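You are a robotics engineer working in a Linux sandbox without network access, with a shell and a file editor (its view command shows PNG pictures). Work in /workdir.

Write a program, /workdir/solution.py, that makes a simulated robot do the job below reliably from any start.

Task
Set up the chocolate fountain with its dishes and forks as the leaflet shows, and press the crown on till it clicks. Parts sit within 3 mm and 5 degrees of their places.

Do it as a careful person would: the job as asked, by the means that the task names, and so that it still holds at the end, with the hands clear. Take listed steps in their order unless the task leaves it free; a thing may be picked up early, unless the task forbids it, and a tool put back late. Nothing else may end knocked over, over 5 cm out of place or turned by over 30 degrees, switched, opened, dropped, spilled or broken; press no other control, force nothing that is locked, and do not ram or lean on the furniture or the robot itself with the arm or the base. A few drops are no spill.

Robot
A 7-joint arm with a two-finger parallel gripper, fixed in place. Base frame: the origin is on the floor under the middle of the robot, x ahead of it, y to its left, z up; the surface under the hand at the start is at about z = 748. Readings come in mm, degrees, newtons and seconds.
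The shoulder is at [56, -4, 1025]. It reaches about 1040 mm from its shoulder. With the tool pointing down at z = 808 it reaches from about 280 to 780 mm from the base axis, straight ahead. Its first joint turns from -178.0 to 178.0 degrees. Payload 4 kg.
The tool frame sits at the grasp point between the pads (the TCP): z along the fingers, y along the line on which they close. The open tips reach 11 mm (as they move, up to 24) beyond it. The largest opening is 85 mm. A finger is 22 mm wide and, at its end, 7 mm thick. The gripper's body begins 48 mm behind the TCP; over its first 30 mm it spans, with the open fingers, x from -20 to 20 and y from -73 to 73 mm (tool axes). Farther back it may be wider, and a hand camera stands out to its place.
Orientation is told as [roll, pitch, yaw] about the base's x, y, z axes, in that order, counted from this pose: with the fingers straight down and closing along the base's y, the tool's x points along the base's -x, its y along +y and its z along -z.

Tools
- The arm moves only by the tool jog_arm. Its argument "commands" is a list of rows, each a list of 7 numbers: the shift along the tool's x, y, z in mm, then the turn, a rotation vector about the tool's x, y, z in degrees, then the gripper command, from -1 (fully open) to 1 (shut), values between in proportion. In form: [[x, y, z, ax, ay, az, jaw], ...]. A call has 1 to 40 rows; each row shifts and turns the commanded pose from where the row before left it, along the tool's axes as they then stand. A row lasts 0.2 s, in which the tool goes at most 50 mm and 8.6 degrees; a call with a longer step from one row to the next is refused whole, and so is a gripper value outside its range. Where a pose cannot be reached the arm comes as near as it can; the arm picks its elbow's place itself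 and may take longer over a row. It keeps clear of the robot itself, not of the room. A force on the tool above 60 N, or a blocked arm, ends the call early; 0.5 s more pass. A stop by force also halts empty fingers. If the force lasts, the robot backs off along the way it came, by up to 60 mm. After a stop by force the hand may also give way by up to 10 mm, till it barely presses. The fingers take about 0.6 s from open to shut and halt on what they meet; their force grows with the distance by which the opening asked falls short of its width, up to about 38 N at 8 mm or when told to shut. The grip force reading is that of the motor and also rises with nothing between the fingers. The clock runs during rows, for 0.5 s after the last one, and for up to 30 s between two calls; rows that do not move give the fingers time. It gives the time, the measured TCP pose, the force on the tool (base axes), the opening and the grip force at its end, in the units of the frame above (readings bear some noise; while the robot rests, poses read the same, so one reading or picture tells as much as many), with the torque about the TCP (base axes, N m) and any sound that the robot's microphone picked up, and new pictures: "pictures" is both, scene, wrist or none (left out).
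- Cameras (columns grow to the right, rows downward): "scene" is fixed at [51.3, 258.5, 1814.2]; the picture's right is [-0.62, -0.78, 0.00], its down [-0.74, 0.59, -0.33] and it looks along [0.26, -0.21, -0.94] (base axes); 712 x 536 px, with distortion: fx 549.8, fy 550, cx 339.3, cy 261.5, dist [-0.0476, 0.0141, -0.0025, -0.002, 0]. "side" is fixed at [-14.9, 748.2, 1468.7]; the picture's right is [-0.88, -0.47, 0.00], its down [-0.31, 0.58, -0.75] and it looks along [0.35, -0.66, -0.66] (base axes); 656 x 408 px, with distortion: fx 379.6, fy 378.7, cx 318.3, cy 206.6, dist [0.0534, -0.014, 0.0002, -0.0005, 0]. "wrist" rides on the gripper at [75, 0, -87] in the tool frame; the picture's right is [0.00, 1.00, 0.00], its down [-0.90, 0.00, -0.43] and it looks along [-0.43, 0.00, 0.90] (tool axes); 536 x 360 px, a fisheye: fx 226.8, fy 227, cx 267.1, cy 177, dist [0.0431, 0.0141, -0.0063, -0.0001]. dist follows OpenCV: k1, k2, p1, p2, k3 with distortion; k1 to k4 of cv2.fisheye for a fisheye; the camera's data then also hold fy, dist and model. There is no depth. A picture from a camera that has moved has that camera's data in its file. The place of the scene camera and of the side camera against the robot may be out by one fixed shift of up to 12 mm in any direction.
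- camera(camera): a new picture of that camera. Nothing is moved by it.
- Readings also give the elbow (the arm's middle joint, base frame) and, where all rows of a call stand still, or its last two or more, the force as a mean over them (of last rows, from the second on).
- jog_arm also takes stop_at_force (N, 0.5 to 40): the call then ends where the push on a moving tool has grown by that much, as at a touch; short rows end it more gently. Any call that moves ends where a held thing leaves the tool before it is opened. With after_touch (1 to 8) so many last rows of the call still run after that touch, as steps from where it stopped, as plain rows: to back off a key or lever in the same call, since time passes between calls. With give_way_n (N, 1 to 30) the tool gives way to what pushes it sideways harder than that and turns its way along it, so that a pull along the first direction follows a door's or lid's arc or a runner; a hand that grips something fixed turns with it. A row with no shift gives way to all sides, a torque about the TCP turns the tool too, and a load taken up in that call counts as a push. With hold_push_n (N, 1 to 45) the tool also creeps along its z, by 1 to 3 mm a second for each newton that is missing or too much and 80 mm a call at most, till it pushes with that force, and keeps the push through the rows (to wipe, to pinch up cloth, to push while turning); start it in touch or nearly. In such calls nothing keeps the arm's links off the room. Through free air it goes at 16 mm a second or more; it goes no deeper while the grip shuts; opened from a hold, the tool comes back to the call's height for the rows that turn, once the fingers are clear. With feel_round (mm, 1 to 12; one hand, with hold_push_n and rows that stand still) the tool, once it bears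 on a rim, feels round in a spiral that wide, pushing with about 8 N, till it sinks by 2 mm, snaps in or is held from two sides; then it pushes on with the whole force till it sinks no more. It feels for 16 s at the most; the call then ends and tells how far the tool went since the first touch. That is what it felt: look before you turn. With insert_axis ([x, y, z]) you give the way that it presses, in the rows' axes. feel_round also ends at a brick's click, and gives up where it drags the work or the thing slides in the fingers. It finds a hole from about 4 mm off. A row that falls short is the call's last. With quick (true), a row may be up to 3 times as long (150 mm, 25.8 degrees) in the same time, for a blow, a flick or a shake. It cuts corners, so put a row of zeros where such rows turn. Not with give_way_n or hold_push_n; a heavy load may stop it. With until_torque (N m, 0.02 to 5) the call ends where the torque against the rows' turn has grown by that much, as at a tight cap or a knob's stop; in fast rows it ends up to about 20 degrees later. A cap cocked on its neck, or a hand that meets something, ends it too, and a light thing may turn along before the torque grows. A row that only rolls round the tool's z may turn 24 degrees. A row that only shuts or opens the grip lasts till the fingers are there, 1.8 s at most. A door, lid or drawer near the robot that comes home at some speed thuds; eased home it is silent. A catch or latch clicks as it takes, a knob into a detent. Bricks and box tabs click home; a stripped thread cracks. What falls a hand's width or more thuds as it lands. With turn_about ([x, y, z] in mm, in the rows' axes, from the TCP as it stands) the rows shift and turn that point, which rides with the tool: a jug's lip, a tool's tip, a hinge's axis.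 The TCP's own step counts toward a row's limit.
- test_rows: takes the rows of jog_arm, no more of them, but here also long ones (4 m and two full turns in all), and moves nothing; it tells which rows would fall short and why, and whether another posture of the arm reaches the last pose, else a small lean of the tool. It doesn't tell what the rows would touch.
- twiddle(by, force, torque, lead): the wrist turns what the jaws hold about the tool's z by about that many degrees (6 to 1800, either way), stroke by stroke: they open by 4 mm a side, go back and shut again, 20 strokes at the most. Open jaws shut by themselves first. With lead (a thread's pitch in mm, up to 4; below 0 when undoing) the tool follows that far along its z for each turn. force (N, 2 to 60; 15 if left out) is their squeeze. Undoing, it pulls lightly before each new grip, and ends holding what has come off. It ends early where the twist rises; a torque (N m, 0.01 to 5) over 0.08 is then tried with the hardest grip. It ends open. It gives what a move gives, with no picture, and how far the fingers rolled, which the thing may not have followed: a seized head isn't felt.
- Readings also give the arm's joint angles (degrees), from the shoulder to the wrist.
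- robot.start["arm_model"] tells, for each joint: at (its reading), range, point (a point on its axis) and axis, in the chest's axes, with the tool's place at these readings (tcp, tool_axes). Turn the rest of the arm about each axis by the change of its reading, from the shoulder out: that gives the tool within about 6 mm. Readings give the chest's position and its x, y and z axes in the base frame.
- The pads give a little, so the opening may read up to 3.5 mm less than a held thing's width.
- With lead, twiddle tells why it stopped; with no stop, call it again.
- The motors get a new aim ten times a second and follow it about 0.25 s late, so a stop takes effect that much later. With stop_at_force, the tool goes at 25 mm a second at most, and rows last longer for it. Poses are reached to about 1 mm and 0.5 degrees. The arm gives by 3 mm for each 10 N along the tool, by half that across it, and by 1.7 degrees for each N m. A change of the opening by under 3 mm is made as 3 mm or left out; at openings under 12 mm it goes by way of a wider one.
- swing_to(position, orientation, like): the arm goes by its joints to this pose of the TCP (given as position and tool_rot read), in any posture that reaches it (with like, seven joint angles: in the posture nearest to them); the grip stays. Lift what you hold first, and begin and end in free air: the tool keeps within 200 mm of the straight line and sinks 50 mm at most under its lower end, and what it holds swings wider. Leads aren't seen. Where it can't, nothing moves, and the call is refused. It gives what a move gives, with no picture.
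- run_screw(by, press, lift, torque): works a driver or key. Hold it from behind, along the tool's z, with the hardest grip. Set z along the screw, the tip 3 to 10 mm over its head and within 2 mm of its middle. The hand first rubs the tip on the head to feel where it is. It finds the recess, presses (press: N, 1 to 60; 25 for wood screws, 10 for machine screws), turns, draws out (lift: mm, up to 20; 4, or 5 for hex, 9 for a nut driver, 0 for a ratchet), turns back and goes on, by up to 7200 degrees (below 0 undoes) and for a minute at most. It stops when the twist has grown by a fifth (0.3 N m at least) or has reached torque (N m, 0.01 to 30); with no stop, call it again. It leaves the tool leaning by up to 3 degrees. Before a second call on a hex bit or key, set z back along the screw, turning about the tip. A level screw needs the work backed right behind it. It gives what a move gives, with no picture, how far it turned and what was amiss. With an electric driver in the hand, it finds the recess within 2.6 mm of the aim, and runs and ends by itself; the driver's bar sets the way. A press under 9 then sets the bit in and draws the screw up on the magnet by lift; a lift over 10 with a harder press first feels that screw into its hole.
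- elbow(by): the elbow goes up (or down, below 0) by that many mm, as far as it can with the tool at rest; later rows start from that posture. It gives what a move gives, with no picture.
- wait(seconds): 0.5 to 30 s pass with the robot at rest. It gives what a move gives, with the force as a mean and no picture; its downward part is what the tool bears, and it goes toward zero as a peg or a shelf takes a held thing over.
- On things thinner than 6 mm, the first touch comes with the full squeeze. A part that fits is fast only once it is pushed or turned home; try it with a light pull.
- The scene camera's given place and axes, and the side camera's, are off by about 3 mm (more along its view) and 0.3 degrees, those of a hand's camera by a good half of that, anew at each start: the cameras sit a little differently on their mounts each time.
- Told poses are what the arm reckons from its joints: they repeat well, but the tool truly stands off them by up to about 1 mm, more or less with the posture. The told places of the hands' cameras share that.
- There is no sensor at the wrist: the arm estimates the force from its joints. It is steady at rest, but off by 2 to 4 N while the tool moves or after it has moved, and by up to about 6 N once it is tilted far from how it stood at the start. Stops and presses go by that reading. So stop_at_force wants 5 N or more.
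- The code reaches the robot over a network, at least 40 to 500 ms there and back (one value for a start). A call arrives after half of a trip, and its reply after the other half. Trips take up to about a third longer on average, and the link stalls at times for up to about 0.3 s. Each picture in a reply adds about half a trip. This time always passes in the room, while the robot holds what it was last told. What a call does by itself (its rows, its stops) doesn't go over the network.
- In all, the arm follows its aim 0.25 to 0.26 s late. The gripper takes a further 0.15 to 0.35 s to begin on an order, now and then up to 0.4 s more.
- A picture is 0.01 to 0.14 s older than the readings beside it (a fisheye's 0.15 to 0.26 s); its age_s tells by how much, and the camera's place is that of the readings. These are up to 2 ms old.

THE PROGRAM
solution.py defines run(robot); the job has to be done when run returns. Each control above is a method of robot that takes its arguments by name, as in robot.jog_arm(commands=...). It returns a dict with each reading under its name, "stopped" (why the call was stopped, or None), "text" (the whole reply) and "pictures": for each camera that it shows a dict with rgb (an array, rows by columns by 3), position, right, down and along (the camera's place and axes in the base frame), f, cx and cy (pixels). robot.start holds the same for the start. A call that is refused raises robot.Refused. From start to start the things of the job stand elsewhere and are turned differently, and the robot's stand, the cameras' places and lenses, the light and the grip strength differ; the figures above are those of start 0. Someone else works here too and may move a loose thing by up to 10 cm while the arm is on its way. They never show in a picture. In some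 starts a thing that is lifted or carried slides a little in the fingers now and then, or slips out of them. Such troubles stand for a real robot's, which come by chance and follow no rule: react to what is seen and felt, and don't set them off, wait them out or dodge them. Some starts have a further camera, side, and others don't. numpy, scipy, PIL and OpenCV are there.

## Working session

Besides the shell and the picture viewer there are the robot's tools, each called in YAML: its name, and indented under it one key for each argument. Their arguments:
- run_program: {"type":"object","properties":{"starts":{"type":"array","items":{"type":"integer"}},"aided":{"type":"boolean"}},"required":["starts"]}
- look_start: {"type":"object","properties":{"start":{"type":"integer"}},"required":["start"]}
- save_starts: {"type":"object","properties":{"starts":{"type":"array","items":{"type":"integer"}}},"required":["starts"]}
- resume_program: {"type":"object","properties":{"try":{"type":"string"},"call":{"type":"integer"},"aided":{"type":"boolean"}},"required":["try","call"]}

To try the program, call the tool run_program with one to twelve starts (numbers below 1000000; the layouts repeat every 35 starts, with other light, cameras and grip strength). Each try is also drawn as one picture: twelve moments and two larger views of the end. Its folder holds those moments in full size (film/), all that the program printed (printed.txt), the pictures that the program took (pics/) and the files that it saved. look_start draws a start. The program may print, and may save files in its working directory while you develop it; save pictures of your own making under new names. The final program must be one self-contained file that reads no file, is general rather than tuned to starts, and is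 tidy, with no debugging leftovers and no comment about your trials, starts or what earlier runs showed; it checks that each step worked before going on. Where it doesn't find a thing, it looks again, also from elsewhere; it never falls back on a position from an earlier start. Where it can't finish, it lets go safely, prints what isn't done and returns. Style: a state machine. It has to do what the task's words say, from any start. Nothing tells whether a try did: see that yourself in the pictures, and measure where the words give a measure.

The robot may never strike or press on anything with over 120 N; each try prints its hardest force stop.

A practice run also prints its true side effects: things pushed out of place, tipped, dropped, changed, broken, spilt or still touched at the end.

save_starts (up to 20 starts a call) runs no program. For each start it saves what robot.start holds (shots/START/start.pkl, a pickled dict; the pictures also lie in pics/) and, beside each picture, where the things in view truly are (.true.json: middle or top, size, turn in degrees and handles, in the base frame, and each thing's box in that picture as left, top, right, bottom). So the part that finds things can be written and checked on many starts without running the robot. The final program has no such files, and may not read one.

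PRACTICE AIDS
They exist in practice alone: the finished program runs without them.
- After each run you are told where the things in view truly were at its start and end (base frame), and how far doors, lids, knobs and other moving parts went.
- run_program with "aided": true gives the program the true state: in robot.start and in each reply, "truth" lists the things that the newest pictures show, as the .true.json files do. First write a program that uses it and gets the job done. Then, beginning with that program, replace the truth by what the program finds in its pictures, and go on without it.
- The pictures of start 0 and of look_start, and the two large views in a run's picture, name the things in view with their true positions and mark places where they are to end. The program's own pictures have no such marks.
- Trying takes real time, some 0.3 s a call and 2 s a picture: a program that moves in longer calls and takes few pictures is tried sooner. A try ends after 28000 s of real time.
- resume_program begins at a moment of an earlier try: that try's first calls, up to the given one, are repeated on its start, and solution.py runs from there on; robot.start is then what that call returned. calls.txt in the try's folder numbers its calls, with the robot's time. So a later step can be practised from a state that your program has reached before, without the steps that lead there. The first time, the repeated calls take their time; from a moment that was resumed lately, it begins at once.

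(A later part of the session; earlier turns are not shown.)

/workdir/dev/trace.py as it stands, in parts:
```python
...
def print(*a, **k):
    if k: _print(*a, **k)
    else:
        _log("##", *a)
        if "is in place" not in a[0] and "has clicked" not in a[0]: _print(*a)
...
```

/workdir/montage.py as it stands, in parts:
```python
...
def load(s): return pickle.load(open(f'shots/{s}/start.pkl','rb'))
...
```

```bash
cd /workdir && cat src/p5_job.py
```

```text
# ---------------------------------------------------------------- the job

class State(Enum):
    FIND_TRAY = auto()
    SURVEY = auto()
    NEXT_PART = auto()
    FIND_PART = auto()
    TAKE = auto()
    CARRY = auto()
    SET_DOWN = auto()
    INSERT = auto()
    CHECK = auto()
    PRESS_CROWN = auto()
    FINAL_CHECK = auto()
    LEAVE_PART = auto()
    FINISH = auto()
    DONE = auto()


PART_SEEN, TRAY_SEEN = 0.36, 0.36
MOST_ATTEMPTS = 8
CROWN_PART = PART_NAMED["crown"]
SURVEY_ORDER = (BASIN, LARGE_TIER, MIDDLE_TIER, SMALL_TIER, TOWER, DISH, FORK, CROWN, AUGER)


class Job:
    """Each state is a method of the same name that does its step, checks it, and names the next state."""

    def __init__(self, robot):
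        self.robot = robot
        self.arm = Arm(robot)
        self.table = Table()
        self.planner = Planner(self.arm.model, self.table)
        self.mount = np.zeros(6)
        self.attempts = dict.fromkeys(PARTS, 0)
        self.left_out = set()
        self.clicked = False
        self.part = self.plan = self.hold = self.imprint = self.spin = None
        self.failed_plans = []
        self.part_views = []

    def run(self):
        state = State.FIND_TRAY
        while state is not State.DONE:
            try:
                state = getattr(self, state.name.lower())()
            except self.robot.Refused as refusal:
                print(f"A call was refused during {state.name}: {refusal}")
                self.arm.aim = self.arm.pose
                state = State.DONE if state is State.FINISH else State.FINISH

    # moving and looking

    def holding(self):
        return self.hold is not None and abs(self.arm.opening - self.part.grip_width) < 6

    def travel(self, goal):
        """Takes the hand, and what it holds, over everything to the goal."""
        arm, points, lowest = self.arm, hand_points(self.arm.opening), TABLE_Z + 60
        empty = self.hold is None
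        if not empty:
            points = np.vstack([points, self.hold.world(self.part.shape.hull)])
        elif flat_distance(arm.pose.origin, goal.origin) > 200:
            lowest = TABLE_Z + 165
        step = 40 if empty else 25
        for _ in range(3):
            over, down = self.planner.route(arm.aim, goal, points, lowest, empty)
            if arm.follow(over, step):
                arm.lift_elbow()
                if not down or arm.follow(down, step):
                    return True
            if not empty and not self.holding():
                return False
            if arm.reply["stopped"]:
                lowest += 80
            else:
                self.unwind()
        return False

    def rise(self, height):
        arm = self.arm
        arm.follow([self.planner.raised(arm.aim, level) for level in np.linspace(arm.aim.origin[2], height, 5)])

    def unwind(self):
        """Puts the arm back in its usual posture, high over the table."""
        arm = self.arm
        height = TABLE_Z + 300 + (0 if self.hold is None else self.part.shape.height)
        self.rise(height)
        bearing, radius = arm.model.bearing(arm.aim.origin), np.clip(arm.model.radius(arm.aim.origin), 380, 600)
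        arm.swing(Pose(arm.model.column + radius * heading(bearing) + height * UP, hand_axes(bearing, 15)))

    def look(self):
        picture = self.robot.camera(camera="wrist")["pictures"]["wrist"]
        return View(picture, self.arm.pose, self.arm.opening, self.mount)

    def views_of(self, target, distance, directions):
        """Pictures of the target, one for each (side, twist, lean) from which it can be looked at."""
        if self.arm.opening < 80:
            self.arm.grip(85)
        views = []
        for direction in directions:
            pose = self.planner.viewpoint(target, distance, *direction)
            if pose is not None and self.travel(pose):
                views.append(self.look())
        return views

    def part_pictures(self, part, pose):
        shape = part.shape
        return self.views_of(pose.world(shape.middle), 150 + shape.height / 2 + shape.radius / 2,
                             [(20, 0, 12), (-20, 0, 12)])

    def update_tray(self, views):
        """Measures the tray anew, wherever it has been moved to; tells whether it shows."""
        table = self.table
        held = [] if self.hold is None else [(self.part.shape, views[0].tool.carrying(self.hold))]
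        clear = [view.behind(held + table.assembled()) for view in views]
        pose = fit(TRAY, table.tray, clear, level(1.5, 0.7, 0.3))
        score = agreement(TRAY, pose, clear)
        if score < TRAY_SEEN:
            clear = [view.behind(held) for view in views]
            yaws = azimuth(table.tray.turn[:, 0]) + np.arange(-32, 33, 4)
            _, pose = search_tray(clear, tiles(table.tray.at_height(TABLE_Z).origin, 115), yaws)
            known, table.tray = table.tray, pose
            score = agreement(TRAY, pose, [view.behind(table.assembled()) for view in clear])
            table.tray = known
        if score >= TRAY_SEEN:
            table.tray = pose
        return score >= TRAY_SEEN

    def survey_views(self):
        return [view for y in (450, 300, 150, 0, -150, -300, -450)
                for view in self.views_of(self.table.tray.world([-70, y, 20]), 330, [(0, 0, 12)])]

    def table_tiles(self):
        tray, model = self.table.tray, self.arm.model
        return [place for place in tiles(tray.at_height(TABLE_Z).origin, 700)
                if -340 < tray.local(place)[0] < 190 and abs(tray.local(place)[1]) < 600
                and 200 < model.radius(place) < 930]

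    def search(self, part, views, places, stances):
        guesses = scan_parts([part], views, places, stances)[part]
        return pick_out(part, guesses, views, self.table.possible)

    def let_go(self):
        """Opens the fingers and takes them up past the part."""
        arm, part = self.arm, self.part
        arm.grip(self.planner.release_opening(part))
        top = max(part.entry - part.seat[2], 0) + part.shape.height - part.grip_band[0] + 20
        self.hold = None
        arm.move(arm.aim.shifted(way_up(arm.aim) * top), step=15)

    def lost(self):
        print(f"The {self.part.name} has left the fingers.")
        self.table.loose[self.part] = self.arm.pose.carrying(self.hold)
        self.hold = None
        self.arm.move(self.arm.aim.shifted(40 * UP))
        return State.FIND_PART

    def look_while_holding(self):
        """Measures how the part sits in the fingers; gives the picture."""
        view = self.look()
        _, self.hold = measure_held(self.part, self.imprint, self.hold, view)
        return view

    # the states

    def find_tray(self):
        arm, model = self.arm, self.arm.model
        start = model.bearing(arm.pose.origin)
        for bearing in (30, 70, -10, start, -50, 110, 45, 0):
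            arm.swing(Pose(model.column + 420 * heading(bearing) + (TABLE_Z + 380) * UP, hand_axes(bearing, 20)))
            view = self.look()
            score, tray = search_tray([view], drum_spots(view), np.arange(0, 360, 4))
            if score < TRAY_SEEN - 0.06:
                continue
            self.table.tray = tray
            for _ in range(3):
                views = self.views_of(self.table.tray.world([-20, 0, 60]), 220, [(0, -60, 5), (0, 0, 35), (0, 60, 5)])
                trays = [self.table.tray for view in views if self.update_tray([view])]
                if len(trays) == 3 and all(flat_distance(tray.origin, trays[0].origin) < 12 for tray in trays):
                    self.table.tray, self.mount = calibrate(views, trays)
                    return State.SURVEY
        print("The fountain's base is not to be seen.")
        return State.FINISH

    def survey(self):
        views, places = self.survey_views(), self.table_tiles()
        self.update_tray(clearest(views, self.table.tray.origin, 2))
        for shape in SURVEY_ORDER:
            parts = [part for part in PARTS if part.shape is shape]
            guesses = scan_parts(parts, views, places, standing(parts[0]))
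            for part in parts:
                score, pose = pick_out(part, guesses[part], views, self.table.possible)
                if score > PART_SEEN - 0.05:
                    self.table.note(part, pose)
        return State.NEXT_PART

    def next_part(self):
        if CROWN_PART in self.table.placed and not self.clicked and CROWN_PART not in self.left_out:
            return State.PRESS_CROWN
        waiting = [part for part in PARTS if part not in self.table.placed and part not in self.left_out]
        if not waiting:
            return State.FINAL_CHECK
        self.part, self.failed_plans = waiting[0], []
        if abs(self.arm.reply["joint angles"][4]) > 120:
            self.unwind()
        return State.FIND_PART

    def find_part(self):
        part, table = self.part, self.table
        self.attempts[part] += 1
        if self.attempts[part] > MOST_ATTEMPTS:
            return State.LEAVE_PART
        guess = table.loose.get(part)
        if guess is not None:
            views = self.part_pictures(part, guess)
            score, pose = measure(part, guess, views) if len(views) > 1 else (0, None)
            if score > PART_SEEN and table.possible(part, pose):
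                table.note(part, pose)
                self.part_views = views
                return State.TAKE
            below = guess.world(part.shape.middle) * [1, 1, 0] + TABLE_Z * UP
            views += self.views_of(below + 20 * UP, 300, [(-15, 0, 15), (15, 0, 15)])
            del table.loose[part]
            score, pose = self.search(part, views, tiles(below, 150), standing(part) + fallen(part))
        if guess is None or score <= PART_SEEN:
            score, pose = self.search(part, self.survey_views(), self.table_tiles(), standing(part) + fallen(part))
        if score > PART_SEEN - 0.08:
            table.loose[part] = pose
        return State.FIND_PART

    def take(self):
        arm, part, table = self.arm, self.part, self.table
        plan = self.plan = self.planner.taking(part, self.failed_plans)
        if plan is None:
            print(f"The {part.name} cannot be gripped where it lies.")
            return State.FIND_PART
        pose, hold = table.loose[part], part.hold(plan.lean)
        tool = tool_for(pose, plan.spin, hold)
        up = way_up(tool)
        rise = ((pose.world(part.shape.hull) - tool.world([0, 0, fingertip_reach(plan.opening)])) @ up).max() + 16
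        arm.grip(plan.opening)
        if not self.travel(tool.shifted(up * rise)):
            self.failed_plans.append(plan)
            return State.FIND_PART
        view = self.look()
        _, seen = measure(part, pose, self.part_views + [view])
        if likeness(part, seen, [view]) < 0.7 * PART_SEEN or angle_between(seen.axis, pose.axis) > 8:
            return State.FIND_PART
        seen = grounded(part, Pose(seen.origin, rotation(np.degrees(np.cross(pose.axis, seen.axis))) @ pose.turn))
        tool = tool_for(seen, plan.spin, hold)
        arm.settle(tool.shifted(up * rise))
        arm.feel_to(tool)
        if np.linalg.norm(arm.pose.origin - tool.origin) < 4:
            at_grip = arm.pose
            arm.grip(0)
            self.hold = at_grip.relative(seen.carrying(Pose(np.zeros(3), rotation([0, 0, plan.spin]))))
            self.hold.origin[1] = 0
            if self.holding():
                view = self.look()
                if pose.tilt > 1:
                    _, self.hold = fit_held(part, part.shape, self.hold, view, 1, 2)
                self.imprint = Imprint(part.shape, view.tool.carrying(self.hold), view)
                del table.loose[part]
                arm.move(arm.aim.shifted(up * (65 if part.shape is FORK else 30)), step=10)
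                return State.CARRY if self.holding() else self.lost()
            self.hold = None
            arm.grip(plan.opening)
        print(f"The fingers missed the {part.name}.")
        self.failed_plans.append(plan)
        arm.move(tool.shifted(up * (rise + 20)), step=15)
        return State.FIND_PART

    def carry(self):
        part, table, spot = self.part, self.table, self.plan.spot
        for _ in range(4):
            cost, self.spin = self.planner.placing(part, self.hold, spot)
            if cost == np.inf:
                break
            target = table.seat(part).at_height(TABLE_Z + max(part.entry + 14, 65)) if spot is None else Pose(spot + 50 * UP)
            goal = tool_for(target, self.spin, self.hold)
            arrived = self.travel(goal)
            if not self.holding():
                return self.lost()
            view = self.look_while_holding()
            if spot is not None:
                return State.SET_DOWN
            if arrived and self.update_tray([view]):
                if flat_distance(tool_for(table.seat(part), self.spin, self.hold).origin, goal.origin) < 15:
                    return State.INSERT
            else:
                self.arm.move(self.arm.aim.shifted(80 * UP), step=25)
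                self.update_tray([self.look()])
        return self.put_aside()

    def put_aside(self):
        """Chooses a spot for a part that cannot go onto its seat as it is held."""
        spots = [(self.planner.placing(self.part, self.hold, spot), spot) for spot in self.planner.free_spots(self.part)]
        (cost, self.spin), self.plan.spot = min(spots + [((np.inf, None), None)], key=lambda item: item[0][0])
        return State.LEAVE_PART if cost == np.inf else State.SET_DOWN

    def set_down(self):
        arm, part, spot = self.arm, self.part, Pose(self.plan.spot)
        self.travel(tool_for(spot.shifted(25 * UP), self.spin, self.hold))
        arm.feel_to(tool_for(spot.shifted(-20 * UP), self.spin, self.hold), 6)
        if not self.holding():
            return self.lost()
        self.table.loose[part] = spot
        self.let_go()
        return State.FIND_PART

    def insert(self):
        arm, part, table = self.arm, self.part, self.table

        def tool_at(height, offset=np.zeros(3)):
            return tool_for(table.seat(part).at_height(TABLE_Z + height), self.spin, self.hold).shifted(offset)

        def foot_height():
            return arm.pose.carrying(self.hold).origin[2] - TABLE_Z

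        arm.feel_to(tool_at(part.entry + 7))
        if self.holding():
            self.update_tray([self.look_while_holding()])
        centre, height, trials = np.zeros(3), part.entry + 5, iter(FEEL_PATTERN)
        offset, deepest = centre, np.inf
        while self.holding() and offset is not None:
            arm.settle(tool_at(height, offset))
            arm.feel_to(tool_at(part.seat[2] - 12, offset))
            reached = foot_height()
            if reached < part.seat[2] + part.seat_tolerance:
                break
            if reached < deepest - 3:
                centre, deepest, trials = offset, reached, iter(FEEL_PATTERN)
            height = reached + 3
            arm.move(tool_at(height, offset))
            offset = next((centre + trial for trial in trials), None)
        if not self.holding():
            return self.lost()
        if offset is None:
            arm.settle(tool_at(height, centre))
            arm.feel_to(tool_at(part.seat[2] - 12, centre), 6)
        self.table.loose[part] = arm.pose.carrying(self.hold)
        self.let_go()
        return State.CHECK

    def seated(self, part, views):
        """The part's pose if the views show it on its seat, else None."""
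        def on_seat(pose):
            error = pose.world(part.shape.middle) - seat.world(part.shape.middle)
            return np.linalg.norm(error[:2]) < 3 and abs(error[2]) < 3.5 and pose.tilt < 5

        seat = self.table.seat(part)
        snug = fit(part.shape, seat, views, level(0.8, 0.6))
        snug_score = likeness(part, snug, views)
        free_score, free = measure(part, seat, views)
        rather_elsewhere = free_score > snug_score + 0.1 and not on_seat(free)
        return snug if snug_score > 0.7 * PART_SEEN and on_seat(snug) and not rather_elsewhere else None

    def confirm(self, part):
        """Looks closely whether the part is on its seat, and notes what it finds."""
        table = self.table
        table.placed[part] = table.tray.relative(table.seat(part))
        views = self.part_pictures(part, table.seat(part))
        for more in ([], [(0, 50, 5), (0, -50, 5)]):
            views += self.views_of(table.seat(part).world(part.shape.middle), 200, more)
            if not views:
                continue
            self.update_tray(views)
            pose = self.seated(part, views)
            if pose is not None:
                table.placed[part] = table.tray.relative(pose)
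                table.loose.pop(part, None)
                return True
        table.loose.setdefault(part, table.seat(part))
        del table.placed[part]
        print(f"The {part.name} is not seated.")
        return False

    def check(self):
        return State.NEXT_PART if self.confirm(self.part) else State.FIND_PART

    def press_crown(self):
        arm, table = self.arm, self.table
        crown = table.tray.carrying(table.placed[CROWN_PART])
        floor = crown.world([0, 0, 13])
        touching = Pose(floor + fingertip_reach(0) * UP, hand_axes(arm.model.bearing(floor), 0))
        arm.grip(0)
        if self.travel(touching.shifted(30 * UP)) and arm.settle(touching.shifted(16 * UP)):
            arm.feel_to(touching.shifted(-12 * UP), 6)
            for force in (20, 33, 45, 45):
                arm.stay(8, hold_push_n=force)
                self.clicked = "heard" in arm.reply
                if self.clicked:
                    break
            arm.aim = arm.pose
        for _ in range(3):
            arm.move(touching.shifted(45 * UP), step=15)
            if arm.is_at(touching.shifted(45 * UP)):
                break
        self.attempts[CROWN_PART] += not self.clicked
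        if self.attempts[CROWN_PART] > MOST_ATTEMPTS:
            self.left_out.add(CROWN_PART)
        print("The crown has clicked." if self.clicked else "The crown has not clicked.")
        return State.NEXT_PART

    def final_check(self):
        table = self.table
        views = [view for x, y in ((-40, 90), (-110, 0), (-40, -90))
                 for view in self.views_of(table.tray.world([x, y, 50]), 240, [(0, 0, 20)])]
        self.update_tray(views)
        doubtful = [part for part in table.placed if not part.in_fountain and self.seated(
            part, clearest(views, table.seat(part).world(part.shape.middle), 2)) is None]
        return State.FINISH if all([self.confirm(part) for part in doubtful]) else State.NEXT_PART

    def leave_part(self):
        """Gives the part up, with the parts of the fountain that go on top of it."""
        self.put_down_safely()
        self.left_out.add(self.part)
        if self.part.in_fountain:
            self.left_out.update(part for part in PARTS[PARTS.index(self.part):] if part.in_fountain)
        return State.NEXT_PART

    def put_down_safely(self):
        if self.holding():
            self.arm.feel_to(self.arm.aim.at_height(TABLE_Z + 25), 6)
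            self.let_go()
        self.hold = None

    def finish(self):
        self.put_down_safely()
        self.rise(TABLE_Z + 300)
        undone = [f"the {part.name} is not in place" for part in PARTS if part not in self.table.placed]
        undone += [] if self.clicked else ["the crown has not clicked"]
        print("Not done: " + "; ".join(undone) + "." if undone else "The fountain is set up.")
        return State.DONE


FEEL_PATTERN = [radius * heading(angle) for radius, angles in ((1.2, (0, 180, 90, 270)), (1.9, (45, 225, 135, 315)),
                                                               (2.8, range(0, 360, 45))) for angle in angles]


def run(robot):
    Job(robot).run()
```

```bash
cd /workdir && cat src/p3_vision.py
```

```text
# ---------------------------------------------------------------- seeing

class View:
    """A wrist picture with its camera, its edges and a mask of where the room shows in it."""

    DIRECTIONS = 12

    def __init__(self, picture, tool, opening, mount):
        self.tool, self.opening = tool, opening
        left, _, right = np.linalg.svd(np.array([picture["right"], picture["down"], picture["along"]]).T)
        self.told = Pose(np.array(picture["position"], float), left @ right)
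        self.focal = np.array([picture["f"], picture.get("fy", picture["f"])])
        self.centre = np.array([picture["cx"], picture["cy"]])
        self.distortion = np.array(picture["dist"], float)
        self.rgb = cv2.GaussianBlur(picture["rgb"].astype(np.float32), (0, 0), 0.7)
        self.size = np.array(self.rgb.shape[1::-1])
        red, green, blue = np.moveaxis(self.rgb / 255, 2, 0)
        channels = np.dstack([(red + green + blue) / 3, red - green, blue - (red + green) / 2])
        gain = 0.5 / np.sqrt(cv2.GaussianBlur(channels[..., 0], (0, 0), 5)[..., None] + 0.03)
        self.slope_x = gain * cv2.Scharr(channels, -1, 1, 0, scale=1 / 32)
        self.slope_y = gain * cv2.Scharr(channels, -1, 0, 1, scale=1 / 32)
        self.hsv = cv2.cvtColor(self.rgb / 255, cv2.COLOR_RGB2HSV)
        self.edge_maps, self.tint_maps = None, {}
        self.remount(mount)

    def remount(self, mount):
        """Corrects the camera's told place by the mount's shift and turn, and masks the hand."""
        self.camera = self.told.carrying(Pose(mount[:3], rotation(mount[3:])))
        self.mask = np.zeros(self.rgb.shape[:2], np.uint8)
        cv2.circle(self.mask, self.centre.astype(int).tolist(), int(self.size[0] * 0.47), 1, -1)
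        self.mask[:3] = self.mask[-3:] = 0
        for block in hand_blocks(self.opening):
            self.cover(self.tool.world((block[:, None] + block).reshape(-1, 3) / 2))

    def cover(self, points):
        """Masks a convex thing that stands in the way."""
        outline = cv2.convexHull(self.project(points).round().astype(np.int32))
        cv2.fillConvexPoly(self.mask, outline, 0)
        cv2.polylines(self.mask, [outline], True, 0, 2)

    def behind(self, solids):
        """This view with the solids masked, for looking at what lies round them."""
        view = copy.copy(self)
        view.mask, view.edge_maps, view.tint_maps = self.mask.copy(), None, {}
        for shape, pose in solids:
            view.cover(pose.world(shape.hull))
        return view

    def project(self, points, camera=None):
        local = (camera or self.camera).local(points)
        off_axis = np.hypot(local[..., 0], local[..., 1]) + 1e-9
        angle = np.minimum(np.arctan2(off_axis, local[..., 2]), 1.6)
        scale = angle * np.polyval([*self.distortion[::-1], 1], angle * angle) / off_axis
        return local[..., :2] * scale[..., None] * self.focal + self.centre

    def point_at_height(self, pixel, z):
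        flat = (pixel - self.centre) / self.focal
        radius = np.linalg.norm(flat) + 1e-9
        angles = np.linspace(0, 1.5, 200)
        angle = np.interp(radius, angles * np.polyval([*self.distortion[::-1], 1], angles ** 2), angles)
        ray = self.camera.turn @ [*(flat / radius * np.sin(angle)), np.cos(angle)]
        return self.camera.origin + ray * (z - self.camera.origin[2]) / min(ray[2], -0.05)

    def cells(self, pixels):
        cells = np.clip(np.rint(pixels).astype(int), 0, self.size - 1)
        return cells[..., 1], cells[..., 0]

    def shows(self, pixels):
        return self.mask[self.cells(pixels)] > 0

    def outline(self, shape, pose):
        """Points of the shape's edges, with their pixels, their normals in the picture and weights."""
        points, directions, weights = shape.contours(pose.local(self.camera.origin))
        points, directions = pose.world(points), directions @ pose.turn.T
        pixels = self.project(points)
        along = self.project(points + 0.1 * directions) - pixels
        weights = weights * np.linalg.norm(np.cross(directions, unit(points - self.camera.origin)), axis=1)
        return points, pixels, unit(along[:, ::-1] * [1, -1]), weights

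    @staticmethod
    def plainness(contrast):
        contrast = np.maximum(contrast - 0.003, 0)
        return contrast / (contrast + 0.012)

    def edges_across(self, pixels, normals, reach):
        """Offsets along the normals, and for each pixel how plain an edge lies at each offset."""
        offsets = np.arange(-reach, reach + 0.01, 0.25)
        spots = (pixels[:, None] + normals[:, None] * offsets[:, None]).astype(np.float32)
        dx, dy = (cv2.remap(slope, spots, None, cv2.INTER_CUBIC) for slope in (self.slope_x, self.slope_y))
        nx, ny = normals[:, 0, None, None], normals[:, 1, None, None]
        step, skew = np.linalg.norm(dx * nx + dy * ny, axis=2), np.linalg.norm(dy * nx - dx * ny, axis=2)
        peak = (step >= np.roll(step, 1, 1)) & (step > np.roll(step, -1, 1)) & self.shows(spots)
        peak[:, [0, -1]] = False
        return offsets, peak * self.plainness(step - 1.3 * skew)

    def tinted(self, tint):
        if tint not in self.tint_maps:
            self.tint_maps[tint] = np.where(self.mask > 0, tint.likeness(self.hsv), 0.6)
        return self.tint_maps[tint]

    def nearby_edges(self):
        """For each direction of the normal, a map of how plain an edge lies within two pixels."""
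        if self.edge_maps is None:
            xx, yy = (self.slope_x ** 2).sum(2), (self.slope_y ** 2).sum(2)
            xy = (self.slope_x * self.slope_y).sum(2)
            angle, contrast = np.arctan2(2 * xy, xx - yy) / 2, np.sqrt(np.hypot(xx - yy, 2 * xy))
            rows, columns = np.indices(angle.shape, np.float32)
            ahead, behind = (cv2.remap(contrast, columns + sign * np.cos(angle), rows + sign * np.sin(angle),
                                       cv2.INTER_LINEAR) for sign in (1, -1))
            edges = self.plainness(contrast) * (contrast >= np.maximum(ahead, behind)) * self.mask
            maps = []
            for direction in np.arange(self.DIRECTIONS) * np.pi / self.DIRECTIONS:
                aligned = edges * np.clip(6 * np.abs(np.cos(angle - direction)) - 5, 0, 1).astype(np.float32)
                near = np.maximum(cv2.dilate(aligned, np.ones((3, 3))), 0.6 * cv2.dilate(aligned, np.ones((5, 5))))
                maps.append(np.where(self.mask > 0, near, UNSEEN))
            self.edge_maps = np.array(maps, np.float32)
        return self.edge_maps


UNSEEN = 0.25
RANDOM = np.random.default_rng(0)


def edge_rates(view, points, pixels, normals, pivot, freedom):
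    """How many pixels each edge moves along its normal for each row of `freedom`."""
    shifts = freedom[:, None, :3] + np.cross(np.radians(freedom[:, None, 3:]), points - pivot)
    return ((view.project(points + 0.01 * shifts) - pixels) * normals).sum(2).T * 100


def blurred(edges, width):
    """Spreads each edge over about `width` pixels to either side."""
    spread = edges.copy()
    for shift in range(1, int(9 * width)):
        weight = np.exp(-0.5 * (shift / 4 / width) ** 2)
        spread[:, shift:] = np.maximum(spread[:, shift:], weight * edges[:, :-shift])
        spread[:, :-shift] = np.maximum(spread[:, :-shift], weight * edges[:, shift:])
    return spread


def agreement(shape, pose, views):
    """The share of the shape's edges that the views confirm, from 0 to 1."""
    scores = []
    for view in views:
        points, pixels, normals, weights = view.outline(shape, pose)
        offsets, edges = view.edges_across(pixels, normals, 2.5)
        tolerance = np.maximum(0.8, 0.55 * view.focal[0] / np.linalg.norm(points - view.camera.origin, axis=1))
        found = (edges * np.exp(-0.5 * (offsets / tolerance[:, None]) ** 2)).max(1)
        shown = view.shows(pixels)
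        weights = np.where(shown, weights, 0.15 * weights)
        scores.append((weights @ np.where(shown, found, UNSEEN), weights.sum()))
    return float(np.divide(*np.sum(scores, 0)))


def fit(shape, pose, views, freedom, pivot=None):
    """The pose near the given one at which the shape's edges lie best on those of the views.

    Each row of `freedom` is a shift and a turn by which the pose is likely to be off.
    """
    local_pivot = shape.middle if pivot is None else pivot
    total = np.zeros(len(freedom))
    for spread, width in ((1.0, 1.3), (0.5, 0.9), (0.2, 0.6)):
        pivot = pose.world(local_pivot)
        tables = []
        for view in views:
            points, pixels, normals, weights = view.outline(shape, pose)
            offsets, edges = view.edges_across(pixels, normals, 12)
            edges = np.where(view.shows(pixels)[:, None], blurred(edges, width), 0)
            tables.append((edge_rates(view, points, pixels, normals, pivot, freedom), edges * weights[:, None],
                           weights * view.shows(pixels)))
        rates, edges, weights = (np.concatenate(column) for column in zip(*tables))
        best, cloud = np.zeros(len(freedom)), spread * np.eye(len(freedom))
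        for count in (900, 300, 300, 200):
            trials = best + RANDOM.normal(size=(count, len(freedom))) @ cloud
            trials[0] = best
            cells = np.clip(np.rint((trials @ rates.T - offsets[0]) * 4).astype(int), 0, len(offsets) - 1)
            scores = edges[np.arange(len(edges)), cells].sum(1) / (weights.sum() + 1e-9)
            scores -= 0.006 * ((total + trials) ** 2).sum(1)
            elite = trials[np.argsort(-scores)[:16]]
            best, cloud = elite[0], 0.8 * np.linalg.cholesky(np.cov(elite.T) + 1e-6 * np.eye(len(freedom))).T
        total += best
        pose = pose.moved(best @ freedom, pivot)
    for _ in range(2):
        pivot = pose.world(local_pivot)
        matches = [(view, *matched_edges(view, shape, pose)) for view in views]
        rates = np.vstack([edge_rates(view, *match[:3], pivot, freedom) for view, *match in matches])
        step = weighted_step(rates, *(np.concatenate([match[i] for match in matches]) for i in (4, 5)), total)
        total += step
        pose = pose.moved(step @ freedom, pivot)
    return pose


def matched_edges(view, shape, pose):
    """The shape's edge points, their pixels and normals, how far off the picture's edges lie, and weights."""
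    points, pixels, normals, _ = view.outline(shape, pose)
    offsets, edges = view.edges_across(pixels, normals, 2.5)
    edges = edges / (1 + (offsets / 0.7) ** 2)
    return points, pixels, normals, offsets[edges.argmax(1)], edges.max(1) * view.shows(pixels)


def weighted_step(rates, misses, weights, so_far):
    """A least-squares step that is drawn toward undoing `so_far`, all in units of the likely error."""
    weighted = rates.T * weights
    return np.linalg.solve(weighted @ rates + np.eye(len(so_far)), weighted @ misses - so_far)


def loose(pose, shift, tilt):
    """Freedom to shift in every direction and to tilt the axis."""
    return np.vstack([shift * np.eye(3, 6), tilt * np.hstack([np.zeros((2, 3)), pose.turn[:, :2].T])])


def level(shift, rise, turn=0.0):
    """Freedom of a thing that stands upright."""
    return np.diag([shift, shift, rise, 0, 0, turn])[[0, 1, 2, 5] if turn else [0, 1, 2]]


TILE, TILE_STEP = 45.0, 3.0
TILE_SHIFTS = np.stack(np.meshgrid(*[np.arange(-21, 21.1, TILE_STEP)] * 2), -1).reshape(-1, 2)


def edge_scores(shape, pose, view):
    """How well the shape's edges are confirmed for each shift within a tile."""
    points, _, normals, weights = (column[::shape.thinning] for column in view.outline(shape, pose))
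    bins = np.rint(np.arctan2(normals[:, 1], normals[:, 0]) / np.pi * view.DIRECTIONS).astype(int)
    return view.nearby_edges()[(bins % view.DIRECTIONS, *view.cells(slid(view, points)))] @ weights / weights.sum()


def colouring(part, pose, view, locate):
    """From 0.2 to 1: how much the picture has the part's colours where they should be."""
    found, total = 0.01, 0.01
    for tint, points, normals in part.patches:
        facing = (unit(pose.local(view.camera.origin) - points) * normals).sum(1)
        shown = facing > 0.05
        found = found + view.tinted(tint)[view.cells(locate(view, pose.world(points[shown])))] @ facing[shown]
        total += facing[shown].sum()
    return np.clip(1.4 * found / total, 0.2, 1)


def likeness(part, pose, views):
    """How sure it is that the part is in this pose, from its edges and its colours."""
    return agreement(part.shape, pose, views) * np.mean([colouring(part, pose, view, View.project) for view in views])


def best_shift(pose, scores):
    return scores.max(), pose.shifted([*TILE_SHIFTS[scores.argmax()], 0])


def slid(view, points):
    """Pixels of the points for each shift within a tile."""
    pixels = view.project(points)
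    rates = (view.project(points + np.eye(3)[:2, None]) - pixels).reshape(2, -1)
    return pixels + (TILE_SHIFTS @ rates).reshape(len(TILE_SHIFTS), len(points), 2)


def tiles(centre, reach):
    steps = np.arange(-np.ceil(reach / TILE - 0.5), reach / TILE + 0.5) * TILE
    return [centre + [x, y, 0] for x in steps for y in steps if np.hypot(x, y) < reach + 0.6 * TILE]


def distinct(shape, guesses, count):
    """The best few of the scored poses that differ from each other."""
    chosen = []
    for _, pose in sorted(guesses, key=lambda guess: -guess[0]):
        twins = [other for other in chosen if np.linalg.norm(pose.world(shape.middle) - other.world(shape.middle)) < 14]
        if len(twins) < 5 and all(np.abs(pose.turn - other.turn).max() > 0.12 or abs(pose.origin[2] - other.origin[2]) > 5
                                  for other in twins):
            chosen.append(pose)
            if len(chosen) == count:
                break
    return chosen


def clearest(views, point, count):
    """The views that show the point best."""
    def drawback(view):
        pixel = view.project(point)
        hidden = 1 - view.shows(pixel + 18 * circle(1, 0, 8)[0][:, :2]).mean()
        return np.linalg.norm(point - view.camera.origin) + 0.8 * np.linalg.norm(pixel - view.centre) + 600 * hidden

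    return sorted(views, key=drawback)[:count]


def standing(part):
    """(support, tilt, direction) of a part that stands on the table or a mat, or leans over a mat's edge."""
    stances = [(TABLE_Z, 0, 0), (TABLE_Z + MAT_THICKNESS + 1, 0, 0)]
    if part.resting_tilt:
        stances += [(TABLE_Z, part.resting_tilt, direction) for direction in range(0, 360, 45)]
    return stances


def fallen(part):
    """(support, tilt, direction) of a part that has fallen over."""
    slender = part.shape.height > 2 * part.shape.radius
    stances = [] if slender else [(TABLE_Z + 7, 180, 0)]
    if part.shape.height > part.shape.radius:
        stances += [(TABLE_Z + 7, 88, direction) for direction in range(0, 360, 8 if slender else 20)]
    return stances


def grounded(part, pose):
    """The pose at the very height of the table, a mat or a fork's tube, if the part stands on one."""
    supports = (MAT_THICKNESS + 3,) if part.shape is FORK else (0, MAT_THICKNESS)
    near = [TABLE_Z + support for support in supports if abs(pose.origin[2] - TABLE_Z - support) < 4]
    return pose.at_height(near[0]) if near and pose.tilt < 1 else pose


def measure(part, guess, views):
    """Fits the part near the guess, upright if it is nearly so; gives how sure that is, and the pose."""
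    shape = part.shape
    pose = fit(shape, guess, views, loose(guess, 3, 6 if shape.height < 50 else 2.5))
    score = likeness(part, pose, views)
    if pose.tilt < 8:
        upright = fit(shape, Pose(pose.world(shape.middle) - shape.middle), views, level(1, 1.5))
        upright_score = likeness(part, upright, views)
        if upright_score > score - 0.04:
            return upright_score, upright
    return score, pose


def scan_parts(parts, views, places, stances):
    """Scored guesses for parts of one shape, over a tile round each place."""
    shape, guesses = parts[0].shape, {part: [] for part in parts}
    for place in places:
        near = clearest(views, place + shape.middle, 2)
        for stance in stances:
            pose = shape.resting(place, *stance)
            edges = [edge_scores(shape, pose, view) for view in near]
            for part in parts:
                scores = np.mean([edge * colouring(part, pose, view, slid) for edge, view in zip(edges, near)], 0)
                guesses[part].append(best_shift(pose, scores * (1.06 if pose.tilt < 1 else 1)))
    return guesses


def pick_out(part, guesses, views, possible):
    """The score and pose of the best of the guesses that are possible."""
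    ranked = sorted(guesses, key=lambda guess: -guess[0])[:150]
    fits = [measure(part, guess, clearest(views, guess.world(part.shape.middle), 3))
            for guess in distinct(part.shape, [guess for guess in ranked if possible(part, guess[1])], 8)]
    return max([(0, None)] + [result for result in fits if possible(part, result[1])], key=lambda result: result[0])


class Imprint:
    """The edges of a part just as they show once it is gripped, to tell later whether it has slid."""

    def __init__(self, shape, pose, view):
        eye = pose.local(view.camera.origin)
        points, directions, weights = shape.contours(eye)
        _, pixels, normals, _ = view.outline(shape, pose)
        offsets, edges = view.edges_across(pixels, normals, 3.5)
        edges = edges * np.exp(-0.5 * (offsets / 2.5) ** 2)
        sideways = unit(np.cross(directions, points - eye))
        rates = ((view.project(pose.world(points + 0.1 * sideways)) - pixels) * normals).sum(1) * 10
        points = points + sideways * (offsets[edges.argmax(1)] / rates)[:, None]
        plain = edges.max(1) > 0.1
        self.edges = points[plain], directions[plain], (weights * edges.max(1))[plain]

    def contours(self, eye):
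        return self.edges


def fit_held(part, shape, hold, view, shift, swing):
    """Fits a gripped part, which can only slide along the pads and swing between them."""
    pose, closing = view.tool.carrying(hold), view.tool.turn[:, 1]
    sideways, none = np.cross(pose.axis, closing), np.zeros(3)
    freedom = np.block([[shift * pose.axis, none], [0.7 * shift * sideways, none], [0.2 * closing, none],
                        [none, swing * closing], [none, 0.2 * swing * sideways]])
    pose = fit(shape, pose, [view], freedom, part.grip_band[1] * UP)
    return agreement(shape, pose, [view]), view.tool.relative(pose)


def measure_held(part, imprint, hold, view):
    """The part's pose in the tool frame, allowing that it has slid or swung between the pads."""
    pivot = part.grip_band[1] * UP

    def merit(result):
        score, pose = result
        slid = np.linalg.norm(pose.world(pivot) - hold.world(pivot))
        return score - 0.003 * slid - 0.006 * min(angle_between(pose.axis, hold.axis), 10)

    steady = fit_held(part, imprint, hold, view, 0.4, 0.2 if part.shape.height > 50 else 0.7)
    guesses = [hold.moved(np.r_[-slide * hold.axis, 0, swing, 0], hold.world(pivot))
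               for slide in (0, 5, 10, 16) for swing in (0, -7, 7, -18, 18)]
    best = max((fit_held(part, imprint, guess, view, 2.5, 3.5) for guess in guesses), key=merit)
    return best if merit(best) > steady[0] + 0.05 else steady


def drum_spots(view):
    """Where on the table the larger patches of the fountain base's dark red lie."""
    hue, saturation, value = np.moveaxis(view.hsv, 2, 0)
    red = (np.abs(wrapped(hue - 345)) < 20) & (saturation > 0.45) & (value > 0.08) & (view.mask > 0)
    _, _, stats, middles = cv2.connectedComponentsWithStats(red.astype(np.uint8))
    largest = [i for i in 1 + np.argsort(-stats[1:, cv2.CC_STAT_AREA])[:2] if stats[i, cv2.CC_STAT_AREA] > 150]
    return [view.point_at_height(middles[i], TABLE_Z + 50) - 50 * UP for i in largest]


def search_tray(views, places, yaws):
    poses = [Pose(place, rotation([0, 0, yaw])) for place in places for yaw in yaws]
    guesses = [best_shift(pose, sum(edge_scores(TRAY, pose, view) for view in views)) for pose in poses]
    fits = [fit(TRAY, guess, views, level(3, 2, 1.5)) for guess in distinct(TRAY, guesses, 3)]
    return max([(agreement(TRAY, pose, views), pose) for pose in fits] + [(0, None)], key=lambda result: result[0])


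def calibrate(views, trays):
    """The tray's pose and the camera mount's error, from views that each have the tray fitted."""
    tray_freedom, mount_freedom = level(5, 0.5, 2), np.array([2, 2, 4, 0.2, 0.2, 0.2])
    start, state = Pose(np.array([*trays[0].origin[:2], TABLE_Z]), trays[0].turn), np.zeros(10)

    def unpack(state):
        return start.moved(state[:4] @ tray_freedom, start.origin), state[4:] * mount_freedom

    def misses(state):
        tray, mount = unpack(state)
        return np.concatenate([
            ((targets - view.project(tray.world(points), view.told.carrying(Pose(mount[:3], rotation(mount[3:])))))
             * normals).sum(1) for view, points, targets, normals, _ in matches])

    for _ in range(3):
        matches = []
        for view, tray in zip(views, trays):
            points, pixels, normals, offsets, weights = matched_edges(view, TRAY, tray)
            matches.append((view, tray.local(points), pixels + offsets[:, None] * normals, normals, weights))
        for _ in range(2):
            miss = misses(state)
            rates = np.column_stack([(miss - misses(state + nudge)) * 100 for nudge in np.eye(10) / 100])
            state = state + weighted_step(rates, miss, 0.3 * np.concatenate([match[4] for match in matches]), state)
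        tray, mount = unpack(state)
        trays = [tray] * len(views)
        for view in views:
            view.remount(mount)
    return tray, mount
```

```bash
cd /workdir && cat dev/lib.py dev/trace.py dev/ed.py dev/sum.py mk.sh; ls runs shots | head -150
```

```text
import pickle,glob,sys,time,json,os
import numpy as np
np.set_printoptions(precision=2,suppress=True,linewidth=170)
for _f in sorted(glob.glob('/workdir/src/p[0-9]_*.py')): exec(compile(open(_f).read(),_f,'exec'))
def loadviews(f,mount=np.zeros(6)):
    V=pickle.load(open(f,'rb')); out=[]
    for v in V:
        w=View(v['pic'],Pose(v['position'],v['axes']),v['opening'],mount); w.tag=v['tag']; w.truth={t['name']:t for t in v.get('truth') or []}; w.raw=v['pic']['rgb']; out.append(w)
    return out
def logviews(f,mount=np.zeros(6)):
    out=[]
    for d in pickle.load(open(f,'rb')):
        if 'wrist' in (d.get('pictures') or {}):
            R=Rotation.from_euler('xyz',d['tool_rot'],degrees=True).as_matrix()@TOOL_AT_ZERO
            w=View(d['pictures']['wrist'],Pose(np.array(d['position']),R),d['opening'],mount); w.truth={t['name']:t for t in d.get('truth') or []}; w.raw=d['pictures']['wrist']['rgb']; out.append(w)
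    return out
def overlay(v,items=(),sc=2,mask=False,box=None):
    im=cv2.resize(v.raw[:,:,::-1],None,fx=sc,fy=sc,interpolation=cv2.INTER_CUBIC)
    if mask:
        cs,_=cv2.findContours(cv2.resize(v.mask,None,fx=sc,fy=sc,interpolation=cv2.INTER_NEAREST),cv2.RETR_LIST,cv2.CHAIN_APPROX_NONE); cv2.drawContours(im,cs,-1,(255,0,255),1)
    for shape,pose in items:
        _,px,_,_=v.outline(shape,pose)
        for u in px[v.shows(px)]: cv2.circle(im,tuple(((u+.5)*sc-.5).round().astype(int).tolist()),1,(0,255,0),-1)
    if box is not None:
        (x,y),h=box; im=cv2.getRectSubPix(im,(int(2*h*sc),int(2*h*sc)),(float((x+.5)*sc),float((y+.5)*sc)))
    return im
def sheet(ims,cols,out='/workdir/v/m1.jpg',size=None):
    if size: ims=[cv2.resize(i,(size,size),interpolation=cv2.INTER_AREA) for i in ims]
    ims=list(ims)
    while len(ims)%cols: ims.append(ims[0]*0)
    cv2.imwrite(out,np.vstack([np.hstack(ims[i:i+cols]) for i in range(0,len(ims),cols)]),[1,90])
def true_tray(t): 
    R=rotation([0,0,t['yaw']+90]); return Pose(np.array([*t['centre'][:2],748.])+R@[40,0,0],R)
def shape_of(n):
    if 'dish' in n: return DISH
    if 'fork' in n: return FORK
    for k,s in dict(basin=BASIN,auger=AUGER,tower=TOWER,crown=CROWN,large=LARGE_TIER,middle=MIDDLE_TIER,small=SMALL_TIER).items():
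        if k in n: return s
def true_mid(n,p):
    "model point that the truth calls the centre"
    return p.world([0,0,{True:20.3}.get('dish' in n, 51 if 'fork' in n else shape_of(n).height/2)])
def tname(part,T):
    w=part.name.split(); return [n for n in T if all(x in n for x in w)][0]
def traceview(v):
    pic=dict(v['pic']); pic['rgb']=cv2.imdecode(pic['rgb'],1)
    w=View(pic,Pose(v['position'],v['axes']),v['opening'],v['mount']); w.raw=pic['rgb']; w.truth={t['name']:t for t in v.get('truth') or []}
    w.part=PART_NAMED.get(v['part']); w.hold=v['hold'] and Pose(*v['hold']); w.tray=v['tray'] and Pose(*v['tray']); w.tag=v['tag']
    w.loose={PART_NAMED[n]:Pose(*p) for n,p in v['loose'].items()}; w.placed={PART_NAMED[n]:Pose(*p) for n,p in v['placed'].items()}
    return w
_cache={}
def rawviews(run):
    if run not in _cache: _cache[run]=pickle.load(open(glob.glob(f'/workdir/runs/{run}*/views.pkl')[0],'rb'))
    return _cache[run]
def tv(run,i): return traceview(rawviews(run)[i])


# ---- development tracing
import pickle as _pickle, time as _time, functools as _ft
np.set_printoptions(precision=1, suppress=True, linewidth=200)
_out = open("trace.txt", "w"); _views = []; _J = []; _calls = [0]; _truth = {}
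def _log(*a): print(*a, file=_out, flush=True)
def _fmt(p):
    if p is None: return "None"
    t = _J[0].table.tray
    return f"{t.local(p.origin) + [0,0,t.origin[2]-748] if t else p.origin} tilt {p.tilt:.1f}"
def _true(part):
    for n, t in _truth.items():
        if all(w in n for w in part.name.split()): return t
def _err(part, p):
    t = _true(part)
    if t is None or p is None: return ""
    h = 20.3 if part.shape is DISH else 68 if part.shape is TOWER else part.shape.height / 2
    return f" ERR {p.world([0,0,h]) - t['centre']} truetilt {t['tilt']}"
def _wrap(owner, name, after):
    f = getattr(owner, name) if not isinstance(owner, dict) else owner[name]
    @_ft.wraps(f)
    def g(*a, **k):
        r = f(*a, **k); after(r, *a, **k); return r
    if isinstance(owner, dict): owner[name] = g
    else: setattr(owner, name, g)
_init = Job.__init__
def _init2(self, robot):
    _J.append(self); _init(self, robot)
Job.__init__ = _init2
def _look(self):
    d = self.robot.camera(camera="wrist"); _calls[0] += 1; picture = d["pictures"]["wrist"]
    _truth.clear(); _truth.update({t["name"]: t for t in d.get("truth") or []})
    t = self.table
    _views.append(dict(tag=_calls[0], pic={k: (cv2.imencode(".png", v)[1] if k == "rgb" else v) for k, v in picture.items()}, truth=d.get("truth"), position=self.arm.pose.origin, axes=self.arm.pose.turn, opening=self.arm.opening,
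        mount=self.mount, part=self.part and self.part.name, hold=self.hold and (self.hold.origin.copy(), self.hold.turn), tray=t.tray and (t.tray.origin, t.tray.turn),
        loose={p.name: (q.origin, q.turn) for p, q in t.loose.items()}, placed={p.name: (q.origin, q.turn) for p, q in t.placed.items()}))
    _log(f"  view {len(_views)-1} call {_calls[0]}")
    return View(picture, self.arm.pose, self.arm.opening, self.mount)
Job.look = _look
def _jog(r, self, rows, **o):
    _calls[0] += 1; d = self.reply
    extra = {k: v for k, v in d.items() if k not in ("stopped", "text", "time", "position", "tool_rot", "force", "ft_torque", "opening", "gripper_force", "joint angles", "elbow", "chest position", "chest axes", "pictures", "truth", "mean force", "stops so far", "joints allow a turn about the tool's z of") and not k.startswith("stopped in")}
    if d["stopped"] or extra or o: _log(f"  jog {_calls[0]} {o} {_fmt(self.pose)} F {d['force']} w {d['opening']} {(d['stopped'] or '')[:60]} {extra or ''}")
_wrap(Arm, "jog", _jog)
def _swing(r, self, p): _calls[0] += 1; _log(f"  swing {_calls[0]} {r} {self.reply['joint angles']}")
_wrap(Arm, "swing", _swing)
_le = Arm.lift_elbow
def _le2(self):
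    b = self.reply; _le(self)
    if self.reply is not b:
        _calls[0] += 1; _log(f"  elbow {_calls[0]} {b['joint angles']} -> {self.reply['joint angles']} dt {self.reply['time'] - b['time']:.1f} moved {np.array(self.reply['position']) - b['position']}")
Arm.lift_elbow = _le2
_wrap(Job, "seated", lambda r, self, part, v: _log(f"  seated {part.name} {likeness(part, r, v) if r else 0:.2f} {_fmt(r)}{_err(part, r)}"))
def _follow(r, self, poses, *a, **o):
    if not r and not self.reply["stopped"]: _log("  SHORT", _fmt(self.pose), "goal", _fmt(poses[-1]), self.reply["joint angles"], self.reply["text"].split("\n")[-1][:200])
_wrap(Arm, "follow", _follow)
_wrap(Arm, "grip", lambda r, self, w: w == 0 and _log("  grip", self.opening, self.reply["gripper_force"]))
for _s in State:
    if _s is not State.DONE:
        _wrap(Job, _s.name.lower(), lambda r, self, _s=_s: _log(f"{_s.name} {self.part.name if self.part else ''} -> {r.name} t={self.arm.reply['time']:.0f} call {_calls[0]} cpu {_time.process_time():.0f} J3 {self.arm.reply['joint angles'][2]}"))
_depth = [0]
_pick_out = pick_out
def pick_out(part, *a):
    _depth[0] += 1; r = _pick_out(part, *a); _depth[0] -= 1
    _log(f"  search {part.name} {r[0]:.2f} {_fmt(r[1])}{_err(part, r[1])}"); return r
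_wrap(globals(), "measure", lambda r, part, g, v: _depth[0] or _log(f"  measure {r[0]:.2f} {np.array([likeness(part, r[1], [x]) * 100 for x in v]).round()} {_fmt(r[1])}{_err(part, r[1])}"))
_wrap(globals(), "measure_held", lambda r, part, im, h, v: _log(f"  held {r[0]:.2f} foot change {h.local(r[1].origin)} swing {angle_between(h.axis, r[1].axis):.1f}{_err(part, v.tool.carrying(r[1]))}"))
def _tray(r, self, views):
    t = _truth.get("chocolate fountain base"); p = self.table.tray
    held = [] if self.hold is None else [(self.part.shape, views[0].tool.carrying(self.hold))]
    _log(f"  tray {r} {agreement(TRAY, p, [v.behind(held + self.table.assembled()) for v in views]):.2f} {p.origin} {azimuth(p.turn[:,0]):.1f}" + (f" ERR {p.world([-40,0,38]) - t['centre']}" if t else ""))
_wrap(Job, "update_tray", _tray)
_wrap(globals(), "calibrate", lambda r, *a: _log("  mount", r[1].round(2).tolist()))
_wrap(Planner, "taking", lambda r, self, part, av: _log("  plan", r, r and hand_angles(tool_for(self.table.loose[part], r.spin, part.hold(r.lean)).turn)))
_print = print
def print(*a, **k):
    if k: _print(*a, **k)
    else:
        _log("##", *a)
        if "is in place" not in a[0] and "has clicked" not in a[0]: _print(*a)
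_run = run
def run(robot):
    try: _run(robot)
    finally: _pickle.dump(_views, open("views.pkl", "wb"))
def sub(p,*pairs):
    s=open(p).read()
    for a,b in zip(pairs[::2],pairs[1::2]):
        assert s.count(a)==1,(p,a,s.count(a)); s=s.replace(a,b)
    open(p,'w').write(s)
def between(p,a,b,new):
    s=open(p).read(); i=s.index(a); j=s.index(b,i+1) if b else len(s); open(p,'w').write(s[:i]+new+s[j:])
P0,P1,P2,P3,P4,P5=['/workdir/src/'+n+'.py' for n in ('p0_head','p1_arm','p2_shapes','p3_vision','p4_plan','p5_job')]
import sys,re,glob
for d in sys.argv[1:]:
    print('==',d); L=open(d+'/trace.txt').read().split('\n'); buf=[]; view=''
    normal={('FIND_TRAY','SURVEY'),('SURVEY','NEXT_PART'),('NEXT_PART','FIND_PART'),('FIND_PART','TAKE'),('TAKE','CARRY'),('CARRY','INSERT'),('INSERT','CHECK'),('CHECK','NEXT_PART'),('NEXT_PART','PRESS_CROWN'),('PRESS_CROWN','NEXT_PART'),('NEXT_PART','FINAL_CHECK'),('FINAL_CHECK','FINISH'),('FINISH','DONE')}
    for l in L:
        m=re.match(r'([A-Z_]+) (.*) -> ([A-Z_]+) ',l)
        if l.startswith('  view'): view=l.split()[1]; continue
        if not m: buf.append((view,l)); continue
        odd=[]
        for v,b in buf:
            s=re.match(r'  (measure|held|search [a-z ]+|seated [a-z ]+|tray \w+) (0\.\d+)',b)
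            e=re.search(r'ERR \[(.*?)\]',b); e=[float(x) for x in e[1].split()] if e else [0,0,0]
            sw=re.search(r'change \[(.*?)\] swing ([\d.]+)',b)
            if m[1] in ('CHECK','FINAL_CHECK') and b.startswith('  measure'): continue
            if s and (float(s[2])<(0.45 if 'held' in b else 0.36 if 'se' in b[:4] else 0.42) or (max(map(abs,e[:2]))>2.2 or abs(e[2])>2.8) and 'search' not in b or max(map(abs,e))>5): odd.append((v,b))
            elif sw and (float(sw[2])>3 or max(abs(float(x)) for x in sw[1].split())>2.5): odd.append((v,b))
            elif 'SHORT' in b and m[1]!='PRESS_CROWN' or 'swing' in b and 'False' in b or ('##' in b and 'in place' not in b and 'has clicked' not in b and 'set up' not in b): odd.append((v,b))
            elif 'heard' in b and 'hold_push' not in b or 'array' in b or ('jog' in b and ' {} ' in b): odd.append((v,b))
        n=sum('TOUCH' in b or 'stopped' in b for _,b in buf)
        if m[1]=='INSERT' and n!=1: odd.append(('',f'  touches {n}'))
        if m[1]=='TAKE' and n: odd+= [(v,b) for v,b in buf if 'stopped' in b]
        if odd or (m[1],m[3]) not in normal:
            for v,b in odd: print(f' v{v}',re.sub(r"\{'stop_at_force': (\d+)\}",r'sf\1',b).strip()[:170])
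            print(l[:90])
        buf=[]
#!/bin/bash
cd /workdir; cat src/p[0-9]_*.py > solution.py; for f in "$@"; do cat dev/$f.py >> solution.py; done; python -m py_compile solution.py && echo built
runs:
003_start0
004_start14
005_start14
006_start14
007_start14
008_start0
008_start12
008_start31
008_start5
009_start37
009_start38
009_start41
009_start52
009_start55
009_start62
009_start64
009_start68
010_start49
011_start72
011_start75
011_start90
012_start73
012_start76
012_start82
012_start87
013_start73
014_start101
014_start76
014_start82
014_start87

shots:
0
1
10
11
12
13
14
15
16
17
18
19
2
20
21
22
23
24
25
26
27
28
29
3
30
31
32
33
34
4
5
6
7
8
9
```

```bash
cd /workdir && ls shots/17 shots/17/pics; python - <<'E'
import cv2,numpy as np,glob
ims=[]
for s in (17,31,5,3,6,22):
    f=glob.glob(f'shots/{s}/pics/*scene.png')[0]; im=cv2.imread(f); im=cv2.resize(im,(712,536)); cv2.putText(im,str(s),(10,30),0,1,(0,255,0),2); ims.append(im)
cv2.imwrite('v/m1.jpg',np.vstack([np.hstack(ims[:3]),np.hstack(ims[3:])]),[1,90])
E
cat shots/17/pics/*scene.true.json | python -c "
import json,sys
for t in json.load(sys.stdin): print(t)" | cut -c1-260
```

```text
shots/17:
pics
start.pkl

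shots/17/pics:
000_scene.json
000_scene.png
000_scene.true.json
000_side.json
000_side.png
000_side.true.json
000_wrist.json
000_wrist.png
000_wrist.true.json
time_s
things
```

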